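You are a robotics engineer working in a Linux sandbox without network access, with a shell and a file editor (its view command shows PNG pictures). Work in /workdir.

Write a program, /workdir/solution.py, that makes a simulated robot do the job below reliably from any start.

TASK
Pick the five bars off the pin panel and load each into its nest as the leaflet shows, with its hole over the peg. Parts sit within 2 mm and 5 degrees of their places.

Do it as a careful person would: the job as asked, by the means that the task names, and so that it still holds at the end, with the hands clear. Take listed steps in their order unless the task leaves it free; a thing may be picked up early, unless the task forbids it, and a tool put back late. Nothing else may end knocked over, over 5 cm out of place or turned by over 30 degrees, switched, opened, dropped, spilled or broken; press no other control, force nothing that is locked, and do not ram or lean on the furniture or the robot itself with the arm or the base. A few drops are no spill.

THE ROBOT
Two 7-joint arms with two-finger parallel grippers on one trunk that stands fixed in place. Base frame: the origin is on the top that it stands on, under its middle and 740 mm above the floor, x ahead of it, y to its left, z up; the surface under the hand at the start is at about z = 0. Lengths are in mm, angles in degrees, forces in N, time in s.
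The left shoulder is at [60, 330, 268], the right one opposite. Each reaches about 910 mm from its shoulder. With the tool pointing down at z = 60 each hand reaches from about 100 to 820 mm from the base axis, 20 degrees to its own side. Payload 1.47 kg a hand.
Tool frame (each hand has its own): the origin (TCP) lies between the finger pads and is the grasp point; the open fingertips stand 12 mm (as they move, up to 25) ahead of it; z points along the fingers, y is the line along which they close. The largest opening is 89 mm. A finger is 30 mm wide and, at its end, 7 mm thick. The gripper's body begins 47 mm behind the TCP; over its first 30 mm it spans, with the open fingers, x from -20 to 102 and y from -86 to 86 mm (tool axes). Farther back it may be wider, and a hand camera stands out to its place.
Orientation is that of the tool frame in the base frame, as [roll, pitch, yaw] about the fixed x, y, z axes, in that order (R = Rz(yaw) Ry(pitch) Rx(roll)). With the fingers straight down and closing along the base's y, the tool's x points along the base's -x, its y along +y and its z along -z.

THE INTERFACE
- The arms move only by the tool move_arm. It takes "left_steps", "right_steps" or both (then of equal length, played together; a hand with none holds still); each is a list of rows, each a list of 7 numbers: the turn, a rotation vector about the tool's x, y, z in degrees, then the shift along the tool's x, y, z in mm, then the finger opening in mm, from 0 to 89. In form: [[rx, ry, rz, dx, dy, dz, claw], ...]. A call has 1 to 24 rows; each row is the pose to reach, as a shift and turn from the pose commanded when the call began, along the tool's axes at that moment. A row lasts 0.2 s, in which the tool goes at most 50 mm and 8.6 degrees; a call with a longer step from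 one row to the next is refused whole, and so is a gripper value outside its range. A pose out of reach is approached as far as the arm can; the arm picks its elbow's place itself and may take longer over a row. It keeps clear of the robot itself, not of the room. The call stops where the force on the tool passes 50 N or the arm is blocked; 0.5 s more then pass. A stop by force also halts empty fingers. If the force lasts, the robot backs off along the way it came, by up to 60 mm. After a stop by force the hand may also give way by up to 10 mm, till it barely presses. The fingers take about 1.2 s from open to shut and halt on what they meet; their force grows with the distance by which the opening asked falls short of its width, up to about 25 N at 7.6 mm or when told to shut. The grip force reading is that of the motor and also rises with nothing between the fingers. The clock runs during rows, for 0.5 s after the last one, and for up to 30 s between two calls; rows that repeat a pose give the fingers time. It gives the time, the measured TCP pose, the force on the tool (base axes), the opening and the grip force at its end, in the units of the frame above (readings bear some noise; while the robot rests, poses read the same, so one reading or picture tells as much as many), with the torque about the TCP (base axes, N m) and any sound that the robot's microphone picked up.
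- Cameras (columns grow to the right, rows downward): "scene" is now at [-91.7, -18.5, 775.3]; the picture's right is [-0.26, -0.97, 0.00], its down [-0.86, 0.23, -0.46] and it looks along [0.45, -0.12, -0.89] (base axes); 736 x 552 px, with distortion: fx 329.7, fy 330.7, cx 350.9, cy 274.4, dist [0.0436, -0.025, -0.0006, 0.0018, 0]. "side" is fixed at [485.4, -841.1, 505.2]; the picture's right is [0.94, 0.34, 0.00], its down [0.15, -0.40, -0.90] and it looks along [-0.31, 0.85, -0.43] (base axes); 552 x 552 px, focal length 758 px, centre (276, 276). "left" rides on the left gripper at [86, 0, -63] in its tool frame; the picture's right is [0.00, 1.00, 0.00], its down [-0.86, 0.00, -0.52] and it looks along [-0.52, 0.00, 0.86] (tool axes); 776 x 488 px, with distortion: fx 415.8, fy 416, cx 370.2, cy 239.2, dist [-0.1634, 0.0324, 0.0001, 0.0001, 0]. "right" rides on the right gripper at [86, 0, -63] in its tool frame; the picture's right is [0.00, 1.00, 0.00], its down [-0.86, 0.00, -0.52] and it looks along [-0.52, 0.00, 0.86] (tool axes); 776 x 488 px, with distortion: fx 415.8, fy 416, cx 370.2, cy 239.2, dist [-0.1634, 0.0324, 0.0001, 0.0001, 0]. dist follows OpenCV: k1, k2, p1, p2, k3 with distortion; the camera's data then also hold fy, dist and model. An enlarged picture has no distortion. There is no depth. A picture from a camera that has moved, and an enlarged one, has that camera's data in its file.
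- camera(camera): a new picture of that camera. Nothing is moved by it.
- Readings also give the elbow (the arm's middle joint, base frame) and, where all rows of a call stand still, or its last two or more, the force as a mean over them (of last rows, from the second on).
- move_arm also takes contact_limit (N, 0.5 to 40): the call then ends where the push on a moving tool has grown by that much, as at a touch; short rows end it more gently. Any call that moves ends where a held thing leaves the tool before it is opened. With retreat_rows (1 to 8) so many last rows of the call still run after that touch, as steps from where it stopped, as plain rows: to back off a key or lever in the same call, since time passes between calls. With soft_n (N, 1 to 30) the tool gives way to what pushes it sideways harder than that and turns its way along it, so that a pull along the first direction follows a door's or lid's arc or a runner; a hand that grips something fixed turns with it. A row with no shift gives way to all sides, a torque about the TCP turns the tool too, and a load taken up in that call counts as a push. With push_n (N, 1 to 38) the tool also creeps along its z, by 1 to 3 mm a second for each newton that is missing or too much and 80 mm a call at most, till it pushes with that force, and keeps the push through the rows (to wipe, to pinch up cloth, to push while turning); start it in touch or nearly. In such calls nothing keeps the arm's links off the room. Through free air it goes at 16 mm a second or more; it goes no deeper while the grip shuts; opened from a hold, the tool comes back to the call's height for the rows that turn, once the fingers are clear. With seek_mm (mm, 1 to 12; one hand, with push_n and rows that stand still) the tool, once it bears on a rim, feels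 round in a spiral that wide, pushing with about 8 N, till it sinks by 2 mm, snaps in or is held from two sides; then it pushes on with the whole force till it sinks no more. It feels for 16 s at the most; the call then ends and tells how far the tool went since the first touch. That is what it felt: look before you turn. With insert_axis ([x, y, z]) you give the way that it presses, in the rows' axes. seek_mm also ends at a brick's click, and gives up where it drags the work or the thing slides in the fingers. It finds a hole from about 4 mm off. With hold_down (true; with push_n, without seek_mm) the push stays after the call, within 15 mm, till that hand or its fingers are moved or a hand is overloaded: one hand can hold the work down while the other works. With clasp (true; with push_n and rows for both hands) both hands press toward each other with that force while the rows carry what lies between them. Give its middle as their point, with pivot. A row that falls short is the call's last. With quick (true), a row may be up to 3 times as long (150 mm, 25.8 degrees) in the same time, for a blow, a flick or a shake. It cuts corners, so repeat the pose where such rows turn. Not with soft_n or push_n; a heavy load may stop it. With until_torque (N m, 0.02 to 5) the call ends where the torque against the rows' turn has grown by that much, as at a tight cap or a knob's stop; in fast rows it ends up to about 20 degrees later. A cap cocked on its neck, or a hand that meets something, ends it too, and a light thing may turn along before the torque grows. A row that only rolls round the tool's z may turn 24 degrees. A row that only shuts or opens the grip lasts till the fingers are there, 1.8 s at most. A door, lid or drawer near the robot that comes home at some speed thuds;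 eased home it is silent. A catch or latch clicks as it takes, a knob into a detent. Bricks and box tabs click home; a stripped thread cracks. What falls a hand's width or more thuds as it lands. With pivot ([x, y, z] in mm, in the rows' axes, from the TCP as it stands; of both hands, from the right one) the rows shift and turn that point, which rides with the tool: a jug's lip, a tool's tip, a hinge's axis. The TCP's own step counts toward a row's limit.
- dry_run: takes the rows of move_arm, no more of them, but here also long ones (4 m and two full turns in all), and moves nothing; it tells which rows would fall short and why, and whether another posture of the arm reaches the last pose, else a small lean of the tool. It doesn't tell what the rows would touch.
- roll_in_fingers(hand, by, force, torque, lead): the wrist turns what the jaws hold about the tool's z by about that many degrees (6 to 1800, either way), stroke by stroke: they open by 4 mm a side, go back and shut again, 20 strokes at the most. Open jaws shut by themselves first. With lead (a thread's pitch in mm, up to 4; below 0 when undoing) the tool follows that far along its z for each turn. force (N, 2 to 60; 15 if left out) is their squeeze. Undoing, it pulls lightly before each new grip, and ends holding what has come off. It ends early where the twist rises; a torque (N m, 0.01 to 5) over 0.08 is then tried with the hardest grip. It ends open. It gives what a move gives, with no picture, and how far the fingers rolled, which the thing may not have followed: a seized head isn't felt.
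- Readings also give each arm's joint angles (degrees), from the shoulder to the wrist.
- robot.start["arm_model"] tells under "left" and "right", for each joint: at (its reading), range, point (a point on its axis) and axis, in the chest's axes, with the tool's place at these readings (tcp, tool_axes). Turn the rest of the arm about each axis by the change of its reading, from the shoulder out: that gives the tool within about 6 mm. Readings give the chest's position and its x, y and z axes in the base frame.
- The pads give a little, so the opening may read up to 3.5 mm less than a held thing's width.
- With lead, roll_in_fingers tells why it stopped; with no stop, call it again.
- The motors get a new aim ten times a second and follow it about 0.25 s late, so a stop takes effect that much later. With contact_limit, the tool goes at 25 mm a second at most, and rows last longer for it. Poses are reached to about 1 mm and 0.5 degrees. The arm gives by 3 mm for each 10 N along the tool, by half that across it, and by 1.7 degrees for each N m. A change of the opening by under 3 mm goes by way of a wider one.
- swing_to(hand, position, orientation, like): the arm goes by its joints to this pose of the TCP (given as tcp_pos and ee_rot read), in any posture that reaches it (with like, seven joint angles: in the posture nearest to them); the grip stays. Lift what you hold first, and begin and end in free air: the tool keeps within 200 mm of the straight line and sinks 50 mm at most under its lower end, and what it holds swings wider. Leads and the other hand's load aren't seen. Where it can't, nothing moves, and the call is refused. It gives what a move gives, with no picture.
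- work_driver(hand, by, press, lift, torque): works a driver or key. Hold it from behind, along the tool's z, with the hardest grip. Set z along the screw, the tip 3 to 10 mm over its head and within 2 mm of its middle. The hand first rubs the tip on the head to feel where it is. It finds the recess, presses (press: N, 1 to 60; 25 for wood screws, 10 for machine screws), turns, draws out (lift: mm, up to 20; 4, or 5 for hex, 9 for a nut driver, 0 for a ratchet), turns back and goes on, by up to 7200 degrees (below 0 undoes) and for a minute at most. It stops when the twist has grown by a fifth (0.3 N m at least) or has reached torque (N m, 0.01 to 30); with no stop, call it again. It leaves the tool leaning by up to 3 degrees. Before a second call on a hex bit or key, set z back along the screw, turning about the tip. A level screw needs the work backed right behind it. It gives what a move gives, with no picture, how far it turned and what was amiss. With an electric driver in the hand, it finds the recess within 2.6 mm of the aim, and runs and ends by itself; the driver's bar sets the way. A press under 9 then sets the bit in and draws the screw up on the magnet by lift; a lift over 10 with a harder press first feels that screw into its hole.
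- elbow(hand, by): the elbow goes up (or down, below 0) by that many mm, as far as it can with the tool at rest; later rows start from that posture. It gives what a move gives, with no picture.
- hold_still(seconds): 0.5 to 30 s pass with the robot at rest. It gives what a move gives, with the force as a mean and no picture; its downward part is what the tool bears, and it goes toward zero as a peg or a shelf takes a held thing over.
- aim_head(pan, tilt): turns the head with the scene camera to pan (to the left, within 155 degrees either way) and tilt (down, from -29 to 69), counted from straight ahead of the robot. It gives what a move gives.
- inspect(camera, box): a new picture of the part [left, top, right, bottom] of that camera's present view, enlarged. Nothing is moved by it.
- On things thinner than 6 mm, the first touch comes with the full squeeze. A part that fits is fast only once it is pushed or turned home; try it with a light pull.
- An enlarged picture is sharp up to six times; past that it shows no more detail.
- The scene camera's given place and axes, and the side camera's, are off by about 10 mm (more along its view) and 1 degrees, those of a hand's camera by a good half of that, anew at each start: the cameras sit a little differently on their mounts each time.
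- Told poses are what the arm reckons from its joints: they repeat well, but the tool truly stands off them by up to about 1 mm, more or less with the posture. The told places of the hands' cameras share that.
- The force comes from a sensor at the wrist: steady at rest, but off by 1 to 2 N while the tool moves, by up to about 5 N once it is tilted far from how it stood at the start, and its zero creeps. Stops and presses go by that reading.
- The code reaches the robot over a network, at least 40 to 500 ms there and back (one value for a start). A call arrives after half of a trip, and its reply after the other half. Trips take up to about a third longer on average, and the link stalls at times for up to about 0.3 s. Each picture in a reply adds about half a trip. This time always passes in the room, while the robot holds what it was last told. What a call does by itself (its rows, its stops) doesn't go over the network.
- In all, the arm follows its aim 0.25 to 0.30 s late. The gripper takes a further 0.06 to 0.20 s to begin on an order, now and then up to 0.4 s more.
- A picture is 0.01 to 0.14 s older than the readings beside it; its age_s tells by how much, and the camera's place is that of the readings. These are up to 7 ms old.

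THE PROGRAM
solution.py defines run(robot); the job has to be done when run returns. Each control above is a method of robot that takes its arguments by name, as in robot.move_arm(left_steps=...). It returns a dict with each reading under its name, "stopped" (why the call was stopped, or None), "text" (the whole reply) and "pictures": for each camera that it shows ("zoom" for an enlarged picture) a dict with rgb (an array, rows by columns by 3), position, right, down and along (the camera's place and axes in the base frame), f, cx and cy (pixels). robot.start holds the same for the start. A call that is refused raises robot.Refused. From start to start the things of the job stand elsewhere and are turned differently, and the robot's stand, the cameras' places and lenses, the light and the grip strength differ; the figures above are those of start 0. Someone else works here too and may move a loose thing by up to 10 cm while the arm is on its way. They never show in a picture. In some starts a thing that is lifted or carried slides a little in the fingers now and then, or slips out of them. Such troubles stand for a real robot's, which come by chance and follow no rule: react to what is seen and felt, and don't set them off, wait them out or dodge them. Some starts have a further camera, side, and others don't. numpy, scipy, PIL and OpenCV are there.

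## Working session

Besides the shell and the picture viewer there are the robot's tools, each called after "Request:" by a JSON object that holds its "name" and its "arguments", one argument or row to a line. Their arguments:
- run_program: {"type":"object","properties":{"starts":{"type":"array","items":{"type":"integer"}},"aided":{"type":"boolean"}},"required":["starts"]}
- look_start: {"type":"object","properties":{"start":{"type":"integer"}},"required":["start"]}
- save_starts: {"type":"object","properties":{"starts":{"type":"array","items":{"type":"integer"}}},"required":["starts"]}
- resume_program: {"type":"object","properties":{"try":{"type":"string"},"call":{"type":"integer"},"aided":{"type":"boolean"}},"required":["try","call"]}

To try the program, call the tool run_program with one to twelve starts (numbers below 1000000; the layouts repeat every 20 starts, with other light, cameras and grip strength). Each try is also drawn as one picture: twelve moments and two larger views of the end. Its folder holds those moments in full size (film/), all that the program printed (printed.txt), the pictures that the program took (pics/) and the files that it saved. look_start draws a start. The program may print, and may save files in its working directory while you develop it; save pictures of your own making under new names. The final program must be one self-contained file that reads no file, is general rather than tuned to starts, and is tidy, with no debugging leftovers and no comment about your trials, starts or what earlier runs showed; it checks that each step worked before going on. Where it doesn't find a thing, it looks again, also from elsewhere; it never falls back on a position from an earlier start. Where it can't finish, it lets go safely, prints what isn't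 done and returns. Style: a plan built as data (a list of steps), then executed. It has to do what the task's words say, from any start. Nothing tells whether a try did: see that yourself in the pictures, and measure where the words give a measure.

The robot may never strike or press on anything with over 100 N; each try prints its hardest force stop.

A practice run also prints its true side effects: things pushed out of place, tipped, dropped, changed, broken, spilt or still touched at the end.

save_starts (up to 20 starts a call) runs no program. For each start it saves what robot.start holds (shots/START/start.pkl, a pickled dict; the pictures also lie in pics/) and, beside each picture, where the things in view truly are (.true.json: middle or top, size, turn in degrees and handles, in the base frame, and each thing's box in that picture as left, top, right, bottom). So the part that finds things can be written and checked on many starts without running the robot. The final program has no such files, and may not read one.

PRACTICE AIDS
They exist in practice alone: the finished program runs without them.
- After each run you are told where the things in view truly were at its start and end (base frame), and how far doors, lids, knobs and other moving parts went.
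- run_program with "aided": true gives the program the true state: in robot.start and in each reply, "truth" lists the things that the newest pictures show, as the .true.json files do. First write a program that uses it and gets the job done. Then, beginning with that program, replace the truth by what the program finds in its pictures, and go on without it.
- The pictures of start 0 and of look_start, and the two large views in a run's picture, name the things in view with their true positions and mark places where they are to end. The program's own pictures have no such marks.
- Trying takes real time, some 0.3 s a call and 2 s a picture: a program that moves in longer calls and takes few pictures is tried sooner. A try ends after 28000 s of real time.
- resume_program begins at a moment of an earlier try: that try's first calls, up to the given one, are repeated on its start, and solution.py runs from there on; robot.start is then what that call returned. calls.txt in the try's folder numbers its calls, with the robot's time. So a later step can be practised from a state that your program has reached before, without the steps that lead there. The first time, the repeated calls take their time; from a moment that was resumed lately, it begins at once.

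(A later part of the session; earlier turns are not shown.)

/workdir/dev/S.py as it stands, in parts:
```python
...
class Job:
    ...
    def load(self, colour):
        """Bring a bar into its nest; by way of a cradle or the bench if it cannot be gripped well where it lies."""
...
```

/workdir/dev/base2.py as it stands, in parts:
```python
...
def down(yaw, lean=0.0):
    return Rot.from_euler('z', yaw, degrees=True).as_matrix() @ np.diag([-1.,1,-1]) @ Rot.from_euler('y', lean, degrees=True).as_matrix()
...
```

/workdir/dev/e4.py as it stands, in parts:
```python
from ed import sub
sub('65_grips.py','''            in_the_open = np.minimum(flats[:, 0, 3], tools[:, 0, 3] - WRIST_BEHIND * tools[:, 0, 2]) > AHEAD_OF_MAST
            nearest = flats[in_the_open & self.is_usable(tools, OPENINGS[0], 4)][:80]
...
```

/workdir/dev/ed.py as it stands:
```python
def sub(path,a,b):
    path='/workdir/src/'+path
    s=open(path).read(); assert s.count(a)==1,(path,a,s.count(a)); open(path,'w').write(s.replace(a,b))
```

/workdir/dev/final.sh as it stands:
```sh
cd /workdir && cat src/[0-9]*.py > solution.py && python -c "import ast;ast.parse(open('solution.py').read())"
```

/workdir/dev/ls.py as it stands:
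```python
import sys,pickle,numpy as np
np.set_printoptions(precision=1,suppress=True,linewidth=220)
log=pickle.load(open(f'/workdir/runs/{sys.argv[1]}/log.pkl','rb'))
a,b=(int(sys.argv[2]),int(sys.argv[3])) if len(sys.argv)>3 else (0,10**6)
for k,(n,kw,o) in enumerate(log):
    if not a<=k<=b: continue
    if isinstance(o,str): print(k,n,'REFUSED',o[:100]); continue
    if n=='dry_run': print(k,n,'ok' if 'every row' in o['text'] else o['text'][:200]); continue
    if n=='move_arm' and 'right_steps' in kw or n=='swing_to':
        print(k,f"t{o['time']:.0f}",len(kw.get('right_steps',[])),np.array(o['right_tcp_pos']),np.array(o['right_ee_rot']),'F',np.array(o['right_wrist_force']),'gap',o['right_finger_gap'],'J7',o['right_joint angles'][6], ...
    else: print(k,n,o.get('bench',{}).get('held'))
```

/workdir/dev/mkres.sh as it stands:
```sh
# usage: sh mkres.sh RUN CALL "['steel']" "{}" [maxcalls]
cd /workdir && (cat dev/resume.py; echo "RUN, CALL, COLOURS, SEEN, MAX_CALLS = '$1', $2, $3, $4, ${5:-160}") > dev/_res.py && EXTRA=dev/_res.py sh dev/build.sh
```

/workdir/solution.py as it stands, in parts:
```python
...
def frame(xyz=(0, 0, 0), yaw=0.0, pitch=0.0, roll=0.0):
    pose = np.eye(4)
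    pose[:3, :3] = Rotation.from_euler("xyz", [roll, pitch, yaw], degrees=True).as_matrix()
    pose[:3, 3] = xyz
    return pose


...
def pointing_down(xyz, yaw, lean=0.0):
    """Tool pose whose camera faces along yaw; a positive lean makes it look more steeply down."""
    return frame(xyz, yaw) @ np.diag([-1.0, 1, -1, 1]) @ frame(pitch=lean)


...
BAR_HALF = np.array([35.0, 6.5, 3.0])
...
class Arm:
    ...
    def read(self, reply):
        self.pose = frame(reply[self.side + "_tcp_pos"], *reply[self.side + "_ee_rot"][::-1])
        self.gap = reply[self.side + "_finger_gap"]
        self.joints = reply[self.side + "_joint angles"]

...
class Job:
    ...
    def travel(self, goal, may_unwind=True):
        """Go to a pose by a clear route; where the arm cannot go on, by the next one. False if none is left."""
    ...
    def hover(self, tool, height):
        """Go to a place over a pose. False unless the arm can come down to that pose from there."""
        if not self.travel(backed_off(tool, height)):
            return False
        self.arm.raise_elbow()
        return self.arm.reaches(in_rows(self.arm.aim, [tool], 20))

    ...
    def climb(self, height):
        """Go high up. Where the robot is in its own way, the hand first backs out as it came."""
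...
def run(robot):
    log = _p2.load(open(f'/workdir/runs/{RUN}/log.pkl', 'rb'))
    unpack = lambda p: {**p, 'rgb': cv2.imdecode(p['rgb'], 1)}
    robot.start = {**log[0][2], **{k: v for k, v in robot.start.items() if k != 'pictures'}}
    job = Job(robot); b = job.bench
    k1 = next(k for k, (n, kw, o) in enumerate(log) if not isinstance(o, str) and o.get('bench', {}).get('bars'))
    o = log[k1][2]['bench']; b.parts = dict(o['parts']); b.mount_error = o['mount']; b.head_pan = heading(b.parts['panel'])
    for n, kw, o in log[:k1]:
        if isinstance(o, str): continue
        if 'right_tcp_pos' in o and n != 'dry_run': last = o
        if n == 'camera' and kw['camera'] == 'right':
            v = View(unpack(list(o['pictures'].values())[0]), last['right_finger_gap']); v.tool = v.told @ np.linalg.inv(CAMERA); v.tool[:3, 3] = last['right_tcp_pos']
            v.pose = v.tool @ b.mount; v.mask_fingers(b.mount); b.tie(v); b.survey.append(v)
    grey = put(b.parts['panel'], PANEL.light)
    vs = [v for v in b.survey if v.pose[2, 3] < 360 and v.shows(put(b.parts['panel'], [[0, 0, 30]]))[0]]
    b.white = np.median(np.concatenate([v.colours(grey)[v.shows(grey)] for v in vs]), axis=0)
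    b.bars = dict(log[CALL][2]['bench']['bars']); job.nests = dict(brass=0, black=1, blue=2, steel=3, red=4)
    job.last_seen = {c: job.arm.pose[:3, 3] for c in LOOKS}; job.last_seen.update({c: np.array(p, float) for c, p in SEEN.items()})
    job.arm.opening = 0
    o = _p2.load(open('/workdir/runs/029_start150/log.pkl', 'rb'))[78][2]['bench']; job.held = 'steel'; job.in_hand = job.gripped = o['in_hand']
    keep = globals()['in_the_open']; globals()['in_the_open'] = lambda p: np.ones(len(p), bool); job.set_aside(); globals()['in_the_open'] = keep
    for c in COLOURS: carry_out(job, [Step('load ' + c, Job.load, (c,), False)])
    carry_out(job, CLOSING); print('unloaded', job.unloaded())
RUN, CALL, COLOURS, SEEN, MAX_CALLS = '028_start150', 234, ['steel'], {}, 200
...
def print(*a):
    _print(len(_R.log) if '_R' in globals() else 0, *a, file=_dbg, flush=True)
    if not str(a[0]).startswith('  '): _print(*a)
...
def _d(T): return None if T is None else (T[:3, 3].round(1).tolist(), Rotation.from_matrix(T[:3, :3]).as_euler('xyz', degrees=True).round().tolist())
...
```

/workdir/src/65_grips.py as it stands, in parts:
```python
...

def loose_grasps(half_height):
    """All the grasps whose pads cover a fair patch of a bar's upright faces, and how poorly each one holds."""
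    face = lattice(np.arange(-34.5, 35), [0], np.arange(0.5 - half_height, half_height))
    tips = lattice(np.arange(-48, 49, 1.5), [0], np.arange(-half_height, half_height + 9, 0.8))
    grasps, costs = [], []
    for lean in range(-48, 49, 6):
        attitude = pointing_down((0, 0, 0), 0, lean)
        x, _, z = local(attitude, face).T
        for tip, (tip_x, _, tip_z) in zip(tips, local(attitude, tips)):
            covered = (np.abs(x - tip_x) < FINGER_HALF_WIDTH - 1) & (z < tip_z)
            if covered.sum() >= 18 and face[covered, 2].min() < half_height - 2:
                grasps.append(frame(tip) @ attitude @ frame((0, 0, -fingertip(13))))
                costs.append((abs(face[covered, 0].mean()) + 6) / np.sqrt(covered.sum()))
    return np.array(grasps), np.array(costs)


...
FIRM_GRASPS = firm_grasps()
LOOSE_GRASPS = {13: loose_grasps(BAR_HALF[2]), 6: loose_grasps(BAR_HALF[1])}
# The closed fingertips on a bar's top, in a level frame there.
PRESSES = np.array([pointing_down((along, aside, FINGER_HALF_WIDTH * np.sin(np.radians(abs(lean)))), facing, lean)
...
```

```bash
cd /workdir; cat runs/030_start150/debug.txt | cut -c1-200; python dev/ls.py 030_start150 8 36 2>&1 | cut -c1-160
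```

```text
9     set_aside ([85.8, 129.0, 43.9], [140.0, -0.0, -45.0])
10    look_over [ 72.43 102.95  25.  ]
14    [dry 13] (row 3: the arm would meet the other arm; short by 21.0 mm and 0.0 degrees; no clear posture reaches the last 
16    [dry 15] (row 4: the arm would meet the other arm; short by 17.0 mm and 0.0 degrees; no clear posture reaches the last 
18    [dry 17] (row 16: the arm would meet the other arm; short by 20.0 mm and 0.0 degrees; no clear posture reaches the last
22    [dry 21] (row 7: the arm would meet the other arm; short by 20.0 mm and 0.0 degrees; no clear posture reaches the last 
23    [dry 22] (row 7: the arm would meet the other arm; short by 20.0 mm and 0.0 degrees; no clear posture reaches the last 
32    examine ([70.1, 99.9, 15.6], [-74.0, -21.0, 129.0])
38     examine ['steel']
38    look_over [64.78 49.95 24.98]
39    [dry 38] (row 14: the arm would meet the other arm; short by 10.0 mm and 0.0 degrees; no clear posture reaches the last
40    [dry 39] (row 7: the arm would meet the other arm; short by 26.0 mm and 7.0 degrees; no clear posture reaches the last 
44    [dry 43] (row 1: the arm would meet the other arm; short by 8.0 mm and 0.0 degrees; no clear posture reaches the last p
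48    [dry 47] (row 4: the arm would meet the other arm; short by 14.0 mm and 0.0 degrees; no clear posture reaches the last 
49    [dry 48] (row 4: the arm would meet the other arm; short by 14.0 mm and 0.0 degrees; no clear posture reaches the last 
53    examine ([70.3, 101.7, 6.3], [-1.0, -0.0, 135.0])
59     examine []
59     search steel ([68.5, 100.4, 6.5], [90.0, -0.0, 135.0])
59    pick steel ([68.5, 100.4, 6.5], [90.0, -0.0, 135.0]) tip [ 0.  -0.9 -0. ] lean 0 13.0 to None
67     refit steel True ([66.6, 102.3, 6.5], [90.0, -0.0, 135.0]) 0.75 1.0
72     refit steel True ([67.3, 101.6, 6.5], [90.0, -0.0, 135.0]) 1.0 1.0
75     lower 15.2 of 15.0
78     pick [-0.    0.    0.49  0.    0.1   0.  ] 5.9
88     set_aside ([322.8, 105.6, 44.7], [-140.0, -0.0, 90.0])
89    look_over [291.52 105.67  25.  ]
95     search steel ([295.2, 107.3, 3.0], [-0.0, -0.0, -90.0])
95    pick steel ([295.2, 107.3, 3.0], [-0.0, -0.0, -90.0]) tip [ 3.   0.  -0.5] lean -6 22.0 to ([208.4, -434.7, 49.1], [0.0, 0.0, 0.0])
99     refit steel True ([295.2, 107.4, 3.0], [-0.0, -0.0, -90.0]) 1.0 1.0
104     refit steel True ([295.3, 107.5, 3.1], [-0.0, -0.0, -90.0]) 1.0 1.0
107     lower 15.1 of 15.0
110     pick [-0.49  0.   -0.85  0.   -0.08  0.  ] 12.9
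117     look_in_hand [-0.05  0.16  0.15  0.07  0.39  0.06] 14
123     look_in_hand [-0.06  0.15  0.21  0.07  0.4   0.03] 10
126     lower 11.1 of 14.0
130     refit steel True ([208.7, -435.1, 49.1], [0.0, -0.0, 0.0]) 1.0 0.88
132 unloaded ['brass']
8 t628 6 [ 85.9 128.8  43.5] [139.9   0.  -44.9] F [0.7 0.3 0.4] gap 10.1 J7 110.3  
9 t630 6 [ 85.9 128.8 112. ] [140.   -0.1 -44.9] F [0.8 0.7 0.5] gap 10.1 J7 113.2  
10 dry_run ok
11 t636 23 [ 71.3 124.3 130.1] [-180.     3.9   88.4] F [0.3 0.4 0. ] gap 88.8 J7 1.7  
12 elbow None
13 dry_run right hand would fall short: row 3 (row 3: the arm would meet the other arm; short by 21.0 mm and 0.0 degrees; no clear posture reaches the last pose
14 elbow None
15 dry_run right hand would fall short: row 4 (row 4: the arm would meet the other arm; short by 17.0 mm and 0.0 degrees; no clear posture reaches the last pose
16 elbow None
17 dry_run right hand would fall short: row 16 (row 16: the arm would meet the other arm; short by 20.0 mm and 0.0 degrees; no clear posture reaches the last po
18 dry_run ok
19 t642 8 [ 71.  124.3 360.4] [-180.     3.8   88.2] F [ 1.   0.3 -0.1] gap 88.8 J7 0.2  
20 t644 0 [ 27.8 110.3 359.7] [179.9   3.9  88.2] F [0.5 0.5 0.3] gap 88.8 J7 5.6  
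21 dry_run right hand would fall short: row 7 (row 7: the arm would meet the other arm; short by 20.0 mm and 0.0 degrees; no clear posture reaches the last pose
22 dry_run right hand would fall short: row 7 (row 7: the arm would meet the other arm; short by 20.0 mm and 0.0 degrees; no clear posture reaches the last pose
23 dry_run right hand would fall short: row 7 (row 7: the arm would meet the other arm; short by 20.0 mm and 0.0 degrees; no clear posture reaches the last pose
24 dry_run right hand would fall short: row 5 (row 5: the arm would meet the other arm; short by 3.0 mm and 0.0 degrees; no clear posture reaches the last pose 
25 dry_run right hand would fall short: row 5 (row 5: the arm would meet the other arm; short by 3.0 mm and 0.0 degrees; no clear posture reaches the last pose 
26 dry_run ok
27 t647 6 [ 27.5 131.4 236.6] [180.    3.9  88.3] F [0.9 0.8 0.4] gap 88.8 J7 5.5  
28 camera None
29 dry_run ok
30 t650 5 [116.2  74.6 187.8] [-179.7   -7.8   88.5] F [0.9 0.4 0.1] gap 88.8 J7 -6.8  
31 camera None
32 dry_run ok
33 t680 10 [ 71.7  97.4 157.4] [-179.9    3.8  129.6] F [1.  0.5 0.5] gap 88.8 J7 -38.3  
34 camera None
35 dry_run ok
36 t682 5 [166.6 124.1 104.5] [180.   -7.8 129.3] F [0.6 0.4 0.6] gap 88.8 J7 -63.8  
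```

```bash
cd /workdir; grep -h -E "pick .* 1[03]\.[0-9] to None" runs/0[12]*/debug.txt | cut -c1-150; for f in $(grep -l -E "pick .* 1[03]\.[0-9] to None" runs/0[12]*/debug.txt); do echo $f; grep -E "1[03]\.[0-9] to None|set_aside|search" $f | cut -c1-140; done | tail -50
```

```text
16   pick steel z 30.2 tip [-1.5  4.9 -0. ] lean 0 13.0 to None
12   pick black z 29.7 tip [13.5 -0.1 -0. ] lean 6 13.0 to None
22   pick black z 28.3 tip [12.   0.7  0. ] lean 6 13.0 to None
27   pick black z 27.2 tip [7.5 0.7 0. ] lean 0 13.0 to None
32   pick black z 27.6 tip [10.5  0.7  0. ] lean 0 13.0 to None
37   pick black z 27.2 tip [12.   1.5  0. ] lean 6 13.0 to None
42   pick black z 25.7 tip [10.5  4.7  0. ] lean 12 13.0 to None
46   pick black z 24.8 tip [9.  5.5 0. ] lean 12 13.0 to None
50   pick black z 23.6 tip [9.  6.3 0. ] lean 12 13.0 to None
75   pick steel z 30.5 tip [0.  1.5 0. ] lean 0 13.0 to None
295    pick red ([210.8, 25.9, 33.9], [88.0, -6.0, -153.0]) tip [ 1.5 -1.7 -0. ] lean -6 13.0 to None
250    pick steel ([184.3, 76.6, 30.1], [-90.0, 0.0, -147.0]) tip [-6.  -2.3  0. ] lean -6 13.0 to None
282    pick steel ([184.3, 76.7, 30.1], [-90.0, 0.0, -147.0]) tip [-6.  -2.3  0. ] lean -6 13.0 to None
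315    pick steel ([184.3, 76.7, 30.1], [-90.0, 0.0, -147.0]) tip [-6.  -1.5  0. ] lean 6 13.0 to None
343    pick steel ([184.3, 76.7, 30.2], [90.0, 0.0, -147.0]) tip [-6.   1.5 -0. ] lean 6 13.0 to None
595    pick steel ([69.0, 274.0, 21.7], [-60.0, 24.0, -177.0]) tip [ 6.   6.5 -0. ] lean 30 13.0 to None
600    pick steel ([69.0, 274.0, 21.7], [-60.0, 24.0, -177.0]) tip [ 6.   6.5 -0. ] lean 30 13.0 to None
609    pick steel ([69.0, 274.0, 21.7], [-60.0, 24.0, -177.0]) tip [ 3.   6.5 -0. ] lean 18 13.0 to None
616    pick steel ([69.0, 274.0, 21.7], [-60.0, 24.0, -177.0]) tip [ 3.   6.5 -0. ] lean 18 13.0 to None
623    pick steel ([69.0, 274.0, 21.7], [-60.0, 24.0, -177.0]) tip [ 9.   5.7 -0. ] lean 42 13.0 to None
630    pick steel ([69.0, 274.0, 21.7], [-60.0, 24.0, -177.0]) tip [ 9.   5.7 -0. ] lean 42 13.0 to None
712    pick steel ([69.0, 274.0, 21.7], [-60.0, 24.0, -177.0]) tip [ 1.5  5.7 -0. ] lean 6 13.0 to None
726    pick steel ([69.0, 274.0, 21.7], [-60.0, 24.0, -177.0]) tip [ 1.5  5.7 -0. ] lean 6 13.0 to None
737    pick steel ([69.0, 274.0, 21.7], [-60.0, 24.0, -177.0]) tip [-1.5  5.7 -0. ] lean -6 13.0 to None
748    pick steel ([69.0, 274.0, 21.7], [-60.0, 24.0, -177.0]) tip [-1.5  5.7 -0. ] lean -6 13.0 to None
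879    pick steel ([69.0, 274.0, 21.7], [-60.0, 24.0, -177.0]) tip [-18.    6.5  -0. ] lean 36 13.0 to None
884    pick steel ([69.0, 274.0, 21.7], [-60.0, 24.0, -177.0]) tip [-18.    6.5   0. ] lean 36 13.0 to None
894    pick steel ([69.0, 274.0, 21.7], [-60.0, 24.0, -177.0]) tip [-15.    6.5  -0. ] lean 48 13.0 to None
907    pick steel ([69.0, 274.0, 21.7], [-60.0, 24.0, -177.0]) tip [-15.    6.5   0. ] lean 48 13.0 to None
921    pick steel ([69.0, 274.0, 21.7], [-60.0, 24.0, -177.0]) tip [-22.5   6.5  -0. ] lean 18 13.0 to None
932    pick steel ([69.0, 274.0, 21.7], [-60.0, 24.0, -177.0]) tip [-22.5   6.5   0. ] lean 18 13.0 to None
943    pick steel ([69.0, 274.0, 21.7], [-60.0, 24.0, -177.0]) tip [-24.    6.5  -0. ] lean 6 13.0 to None
954    pick steel ([69.0, 274.0, 21.7], [-60.0, 24.0, -177.0]) tip [-24.    6.5   0. ] lean 6 13.0 to None
979    pick steel ([69.0, 274.0, 21.7], [-60.0, 24.0, -177.0]) tip [31.5  1.7 -0. ] lean 30 13.0 to None
992    pick steel ([69.0, 274.0, 21.7], [-60.0, 24.0, -177.0]) tip [31.5  1.7 -0. ] lean 30 13.0 to None
64    pick steel ([170.5, 71.6, 30.2], [-90.0, 0.0, -158.0]) tip [ 9.   4.9 -0. ] lean 0 13.0 to None
32   pick black z 27.6 tip [10.5  0.7  0. ] lean 0 13.0 to None
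37   pick black z 27.2 tip [12.   1.5  0. ] lean 6 13.0 to None
42   pick black z 25.7 tip [10.5  4.7  0. ] lean 12 13.0 to None
46   pick black z 24.8 tip [9.  5.5 0. ] lean 12 13.0 to None
50   pick black z 23.6 tip [9.  6.3 0. ] lean 12 13.0 to None
runs/025_start121/debug.txt
75   pick steel z 30.5 tip [0.  1.5 0. ] lean 0 13.0 to None
runs/026_start124/debug.txt
48     search brass ([209.0, 80.6, 27.0], [-0.0, -0.0, -121.0])
134     search steel ([205.1, 135.3, 33.8], [0.0, -0.0, 180.0])
226     search blue ([207.0, -274.5, 48.9], [-0.0, 0.0, -1.0])
295     search red ([210.8, 25.9, 33.9], [88.0, -6.0, -153.0])
295    pick red ([210.8, 25.9, 33.9], [88.0, -6.0, -153.0]) tip [ 1.5 -1.7 -0. ] lean -6 13.0 to None
320     set_aside ([324.5, 52.3, 46.4], [-140.0, -0.0, 86.0])
328     search red ([295.9, 56.7, 3.0], [-0.0, -0.0, -93.0])
runs/028_start150/debug.txt
250     search steel ([184.3, 76.6, 30.1], [-90.0, 0.0, -147.0])
250    pick steel ([184.3, 76.6, 30.1], [-90.0, 0.0, -147.0]) tip [-6.  -2.3  0. ] lean -6 13.0 to None
282     search steel ([184.3, 76.7, 30.1], [-90.0, 0.0, -147.0])
282    pick steel ([184.3, 76.7, 30.1], [-90.0, 0.0, -147.0]) tip [-6.  -2.3  0. ] lean -6 13.0 to None
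315     search steel ([184.3, 76.7, 30.1], [-90.0, 0.0, -147.0])
315    pick steel ([184.3, 76.7, 30.1], [-90.0, 0.0, -147.0]) tip [-6.  -1.5  0. ] lean 6 13.0 to None
343     search steel ([184.3, 76.7, 30.2], [90.0, 0.0, -147.0])
343    pick steel ([184.3, 76.7, 30.2], [90.0, 0.0, -147.0]) tip [-6.   1.5 -0. ] lean 6 13.0 to None
595     search steel ([69.0, 274.0, 21.7], [-60.0, 24.0, -177.0])
595    pick steel ([69.0, 274.0, 21.7], [-60.0, 24.0, -177.0]) tip [ 6.   6.5 -0. ] lean 30 13.0 to None
600    pick steel ([69.0, 274.0, 21.7], [-60.0, 24.0, -177.0]) tip [ 6.   6.5 -0. ] lean 30 13.0 to None
609    pick steel ([69.0, 274.0, 21.7], [-60.0, 24.0, -177.0]) tip [ 3.   6.5 -0. ] lean 18 13.0 to None
616    pick steel ([69.0, 274.0, 21.7], [-60.0, 24.0, -177.0]) tip [ 3.   6.5 -0. ] lean 18 13.0 to None
623    pick steel ([69.0, 274.0, 21.7], [-60.0, 24.0, -177.0]) tip [ 9.   5.7 -0. ] lean 42 13.0 to None
630    pick steel ([69.0, 274.0, 21.7], [-60.0, 24.0, -177.0]) tip [ 9.   5.7 -0. ] lean 42 13.0 to None
712    pick steel ([69.0, 274.0, 21.7], [-60.0, 24.0, -177.0]) tip [ 1.5  5.7 -0. ] lean 6 13.0 to None
726    pick steel ([69.0, 274.0, 21.7], [-60.0, 24.0, -177.0]) tip [ 1.5  5.7 -0. ] lean 6 13.0 to None
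737    pick steel ([69.0, 274.0, 21.7], [-60.0, 24.0, -177.0]) tip [-1.5  5.7 -0. ] lean -6 13.0 to None
748    pick steel ([69.0, 274.0, 21.7], [-60.0, 24.0, -177.0]) tip [-1.5  5.7 -0. ] lean -6 13.0 to None
879    pick steel ([69.0, 274.0, 21.7], [-60.0, 24.0, -177.0]) tip [-18.    6.5  -0. ] lean 36 13.0 to None
884    pick steel ([69.0, 274.0, 21.7], [-60.0, 24.0, -177.0]) tip [-18.    6.5   0. ] lean 36 13.0 to None
894    pick steel ([69.0, 274.0, 21.7], [-60.0, 24.0, -177.0]) tip [-15.    6.5  -0. ] lean 48 13.0 to None
907    pick steel ([69.0, 274.0, 21.7], [-60.0, 24.0, -177.0]) tip [-15.    6.5   0. ] lean 48 13.0 to None
921    pick steel ([69.0, 274.0, 21.7], [-60.0, 24.0, -177.0]) tip [-22.5   6.5  -0. ] lean 18 13.0 to None
932    pick steel ([69.0, 274.0, 21.7], [-60.0, 24.0, -177.0]) tip [-22.5   6.5   0. ] lean 18 13.0 to None
943    pick steel ([69.0, 274.0, 21.7], [-60.0, 24.0, -177.0]) tip [-24.    6.5  -0. ] lean 6 13.0 to None
954    pick steel ([69.0, 274.0, 21.7], [-60.0, 24.0, -177.0]) tip [-24.    6.5   0. ] lean 6 13.0 to None
979    pick steel ([69.0, 274.0, 21.7], [-60.0, 24.0, -177.0]) tip [31.5  1.7 -0. ] lean 30 13.0 to None
992    pick steel ([69.0, 274.0, 21.7], [-60.0, 24.0, -177.0]) tip [31.5  1.7 -0. ] lean 30 13.0 to None
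runs/029_start150/debug.txt
17     search steel ([184.6, 75.9, 29.5], [35.0, -0.0, 33.0])
64     search steel ([170.5, 71.6, 30.2], [-90.0, 0.0, -158.0])
64    pick steel ([170.5, 71.6, 30.2], [-90.0, 0.0, -158.0]) tip [ 9.   4.9 -0. ] lean 0 13.0 to None
88     set_aside ([69.9, 126.0, 43.7], [140.0, 0.0, 90.0])
```

```bash
cd /workdir/dev; cat > e5.py <<'EOF'
from ed import sub
sub('65_grips.py','''def loose_grasps(half_height):''','''def loose_grasps(half_height, deepest):''')
sub('65_grips.py','''np.arange(-half_height, half_height + 9, 0.8))''','''np.arange(deepest, half_height + 9, 0.8))''')
sub('65_grips.py','''LOOSE_GRASPS = {13: loose_grasps(BAR_HALF[2]), 6: loose_grasps(BAR_HALF[1])}
''','''# By the width that is gripped. A bar on its side has to jut from the fingers, so that it can topple when set down.
LOOSE_GRASPS = {13: loose_grasps(BAR_HALF[2], -3), 6: loose_grasps(BAR_HALF[1], -1.7)}
''')
EOF
python e5.py; sh mkres.sh 028_start150 234 "['steel']" "{}" 200; cd ..; python - <<'EOF'
s=open('solution.py').read()
s=s.replace("    for c in COLOURS: carry_out","""    job.arm.opening = 22
    job.travel(pointing_down((170, 70, 112), 22)); print('hover', job.hover(frame((79, 126, 60), 90, 0, 140), 40))
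    job.climb(360); print('climbed', _d(job.arm.pose))
    for c in COLOURS: carry_out""")
open('solution.py','w').write(s)
EOF
```

```text
(no output)
```

Request:
{"name": "resume_program", "arguments": {
  "try": "028_start150",
  "call": 233
}}

```text
start 150: the program ran to its end; ended at 503 s after 53 calls; force stops 0; side effects: none; picture: runs/031_start150/film.png
truly, at the start (base frame, mm): drilled brass bar middle [203.0, 0.0, 27.0], turned 86.0 degrees; drilled black bar middle [205.0, 95.0, 34.0], turned -90.0 degrees; drilled blue bar middle [198.0, -120.0, 27.0], turned -82.0 degrees; drilled steel bar middle [192.0, 55.0, 27.0], turned 85.0 degrees; drilled red bar middle [190.0, -50.0, 27.0], turned 92.0 degrees; leaflet middle [411.0, -251.0, 133.0], turned -103.0 degrees
truly, at the end (base frame, mm): drilled brass bar middle [203.0, 0.0, 27.0], turned 86.0 degrees; drilled black bar middle [208.0, -315.0, 49.0], turned -90.0 degrees; drilled blue bar middle [207.0, -375.0, 49.0], turned -90.0 degrees; drilled steel bar middle [185.0, 76.0, 31.0], turned 117.0 degrees; drilled red bar middle [208.0, -495.0, 49.0], turned -90.0 degrees; leaflet middle [411.0, -251.0, 133.0], turned -103.0 degrees
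hover False
climbed ([169.3, 69.5, 359.6], [150.0, -0.0, 120.0])
the steel bar does not lie as it seemed; trying again
the steel bar does not lie as it seemed; trying again
the steel bar does not lie as it seemed; trying again
could not load steel: the fingers have no room at the steel bar
unloaded ['steel', 'brass']
```

```bash
cd /workdir; cat runs/031_start150/debug.txt | cut -c1-200; python dev/ls.py 031_start150 1 24 2>&1 | cut -c1-160; python - <<'EOF'
import pickle
log=pickle.load(open('/workdir/runs/031_start150/log.pkl','rb'))
print([k for k,(n,kw,o) in enumerate(log) if n=='camera'])
EOF
cat dev/fdbg.py | head -40
```

```text
12    [dry 11] (row 10: the arm would meet the robot's body; short by 26.0 mm and 0.0 degrees; another posture of the arm rea
15    [refused] swing_to it found no way there; nothing moved
15 hover False
16 climbed ([169.3, 69.5, 359.6], [150.0, -0.0, 120.0])
16    look_over [195.7  95.3  25. ]
24    examine ([184.8, 73.5, 30.9], [-63.0, 1.0, -147.0])
32     examine []
32     search steel ([184.6, 75.8, 29.5], [35.0, 0.0, 33.0])
32    pick steel ([184.6, 75.8, 29.5], [35.0, 0.0, 33.0]) tip [21.    0.07  0.19] lean 0 22.5 to None
39     refit steel True ([184.8, 75.0, 28.7], [35.0, 0.0, 33.0]) 0.7 0.67
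39 the steel bar does not lie as it seemed; trying again
40    pick steel ([184.8, 75.0, 28.7], [35.0, 0.0, 33.0]) tip [21.    0.62  1.69] lean 6 19.5 to None
44     refit steel True ([184.2, 74.7, 28.5], [35.0, 1.0, 33.0]) 0.7 0.64
44 the steel bar does not lie as it seemed; trying again
45    pick steel ([184.2, 74.7, 28.5], [35.0, 1.0, 33.0]) tip [-40.5    0.07   0.19] lean 0 22.5 to None
51     refit steel True ([186.2, 75.6, 28.0], [35.0, 1.0, 33.0]) 0.64 0.5
51 the steel bar does not lie as it seemed; trying again
52    drag steel ([186.2, 75.6, 28.0], [35.0, 1.0, 33.0])
52 could not load steel: the fingers have no room at the steel bar
54 unloaded ['steel', 'brass']
1 elbow None
2 dry_run ok
3 t386 23 [196.   95.3 111.7] [-180.    -3.2  145.2] F [0.6 0.7 0.2] gap 22.1 J7 -75.2  
4 elbow None
5 dry_run ok
6 t391 11 [170.2  69.5 112.7] [ 180.    -0.1 -158. ] F [0.7 0.2 0.1] gap 22.1 J7 -127.7  
7 elbow None
8 dry_run ok
9 t398 23 [169.7  69.8 350.1] [150.4   0.  119.7] F [0.1 0.6 0. ] gap 22.1 J7 -52.1  
10 elbow None
11 dry_run right hand would fall short: row 10, 11, 12, 13, 14, 15, 16, 17, 18, 19 (row 10: the arm would meet the robot's body; short by 26.0 mm and 0.0 degree
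12 dry_run ok
13 t401 1 [169.4  69.4 359.9] [150.3  -0.2 119.7] F [ 0.3  0.2 -0.2] gap 22.1 J7 -31.1  
14 swing_to REFUSED it found no way there; nothing moved
15 t402 1 [169.3  69.5 359.6] [150.3  -0.2 119.7] F [ 0.4  0.2 -0.2] gap 22.1 J7 -31.0  
16 elbow None
17 dry_run ok
18 t408 16 [154.7 114.9 187.3] [-179.9    4.6   72.3] F [0.1 0.4 0.6] gap 88.8 J7 6.1  
19 camera None
20 elbow None
21 dry_run ok
22 t411 4 [230.1  55.1 185.1] [179.7  -8.4  72.5] F [0.4 0.7 0.3] gap 88.8 J7 -10.1  
23 camera None
24 elbow None
[19, 23, 27, 31, 38, 43, 50]
from fd import *
def true_pose(d,vs):
    t=d['t']; lo,hi=t['foot_top_z']; best=[]
    for roll in range(0,180,15):
        for pitch in range(-45,46,3):
            B=frame(t['centre'],t['yaw']+90,pitch,roll)
            z=put(B,BAR_HULL)[:,2]; tilt=np.degrees(np.arccos(B[2,2]))
            e=abs(z.min()-lo)+abs(z.max()-hi)+0.2*min(abs(tilt-t['tilt']),abs(180-tilt-t['tilt']))
            best.append((e,B))
    best.sort(key=lambda x:x[0])
    c=[fit_bar(vs,B@H,(1,1,1,6,2,3)) for e,B in best[:5] for H in (np.eye(4),HALF_TURN)]
    return face_up(max(c,key=lambda B:merit(vs,B)[0]))
def desc(B):
    e=Rotation.from_matrix(B[:3,:3]).as_euler('xyz',degrees=True); return f'{B[:3,3].round(1)} r{e[0]:.0f} p{e[1]:.0f} y{e[2]:.0f}'
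if __name__=='__main__':
  want=[int(a) for a in sys.argv[1:]]
  for i,(d,b,vs,spot) in enumerate(cases()):
    if i not in want: continue
    T=true_pose(d,vs); print(i,'true',desc(T),'merit %.1f sup %.2f hole %.2f'%(merit(vs,T)[0],support(vs,T),hole_evidence(vs,T)),b.could_lie(put(T,BAR_HULL),3), 'coarse %.1f'%merit(vs,T,blur=1.2)[0])
    gs=sorted([(s,k,g) for k,top in product((0,1),(10,36)) for s,g in bar_guesses(vs[k],(*spot[:2],top),125)],key=lambda g:-g[0]); n=0
    for r,(s,k,g) in enumerate(gs[:30]):
        v=vs[k]; off=local(T,v.at_height(v.pixels(put(g,[[-30,0,3],[30,0,3]])),T[2,3]+3))
        if np.all(np.abs(off[:,1])<8) and np.all(np.abs(off[:,0])<55) and n<2:
            n+=1; print('   guess',r,'%.2f'%s,k,desc(g),off[:,:2].ravel().round(1))
            starts=[]
            for bar, changes in postures(v.pose[:3, 3], g):
                changes = changes[b.could_lie(changed(bar, changes, BAR_HULL[::5]), 4)]
                if len(changes):
                    m = merit(vs, bar, changes, 1.2); starts.append((m.max(), bar @ small(changes[m.argmax()])))
            for m,B in sorted(starts,key=lambda s:-s[0])[:4]:
                F=settle_bar(vs,B); print('      %.1f'%m,desc(B),'->',desc(F),'%.1f'%merit(vs,F)[0],b.could_lie(put(F,BAR_HULL),3))
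```

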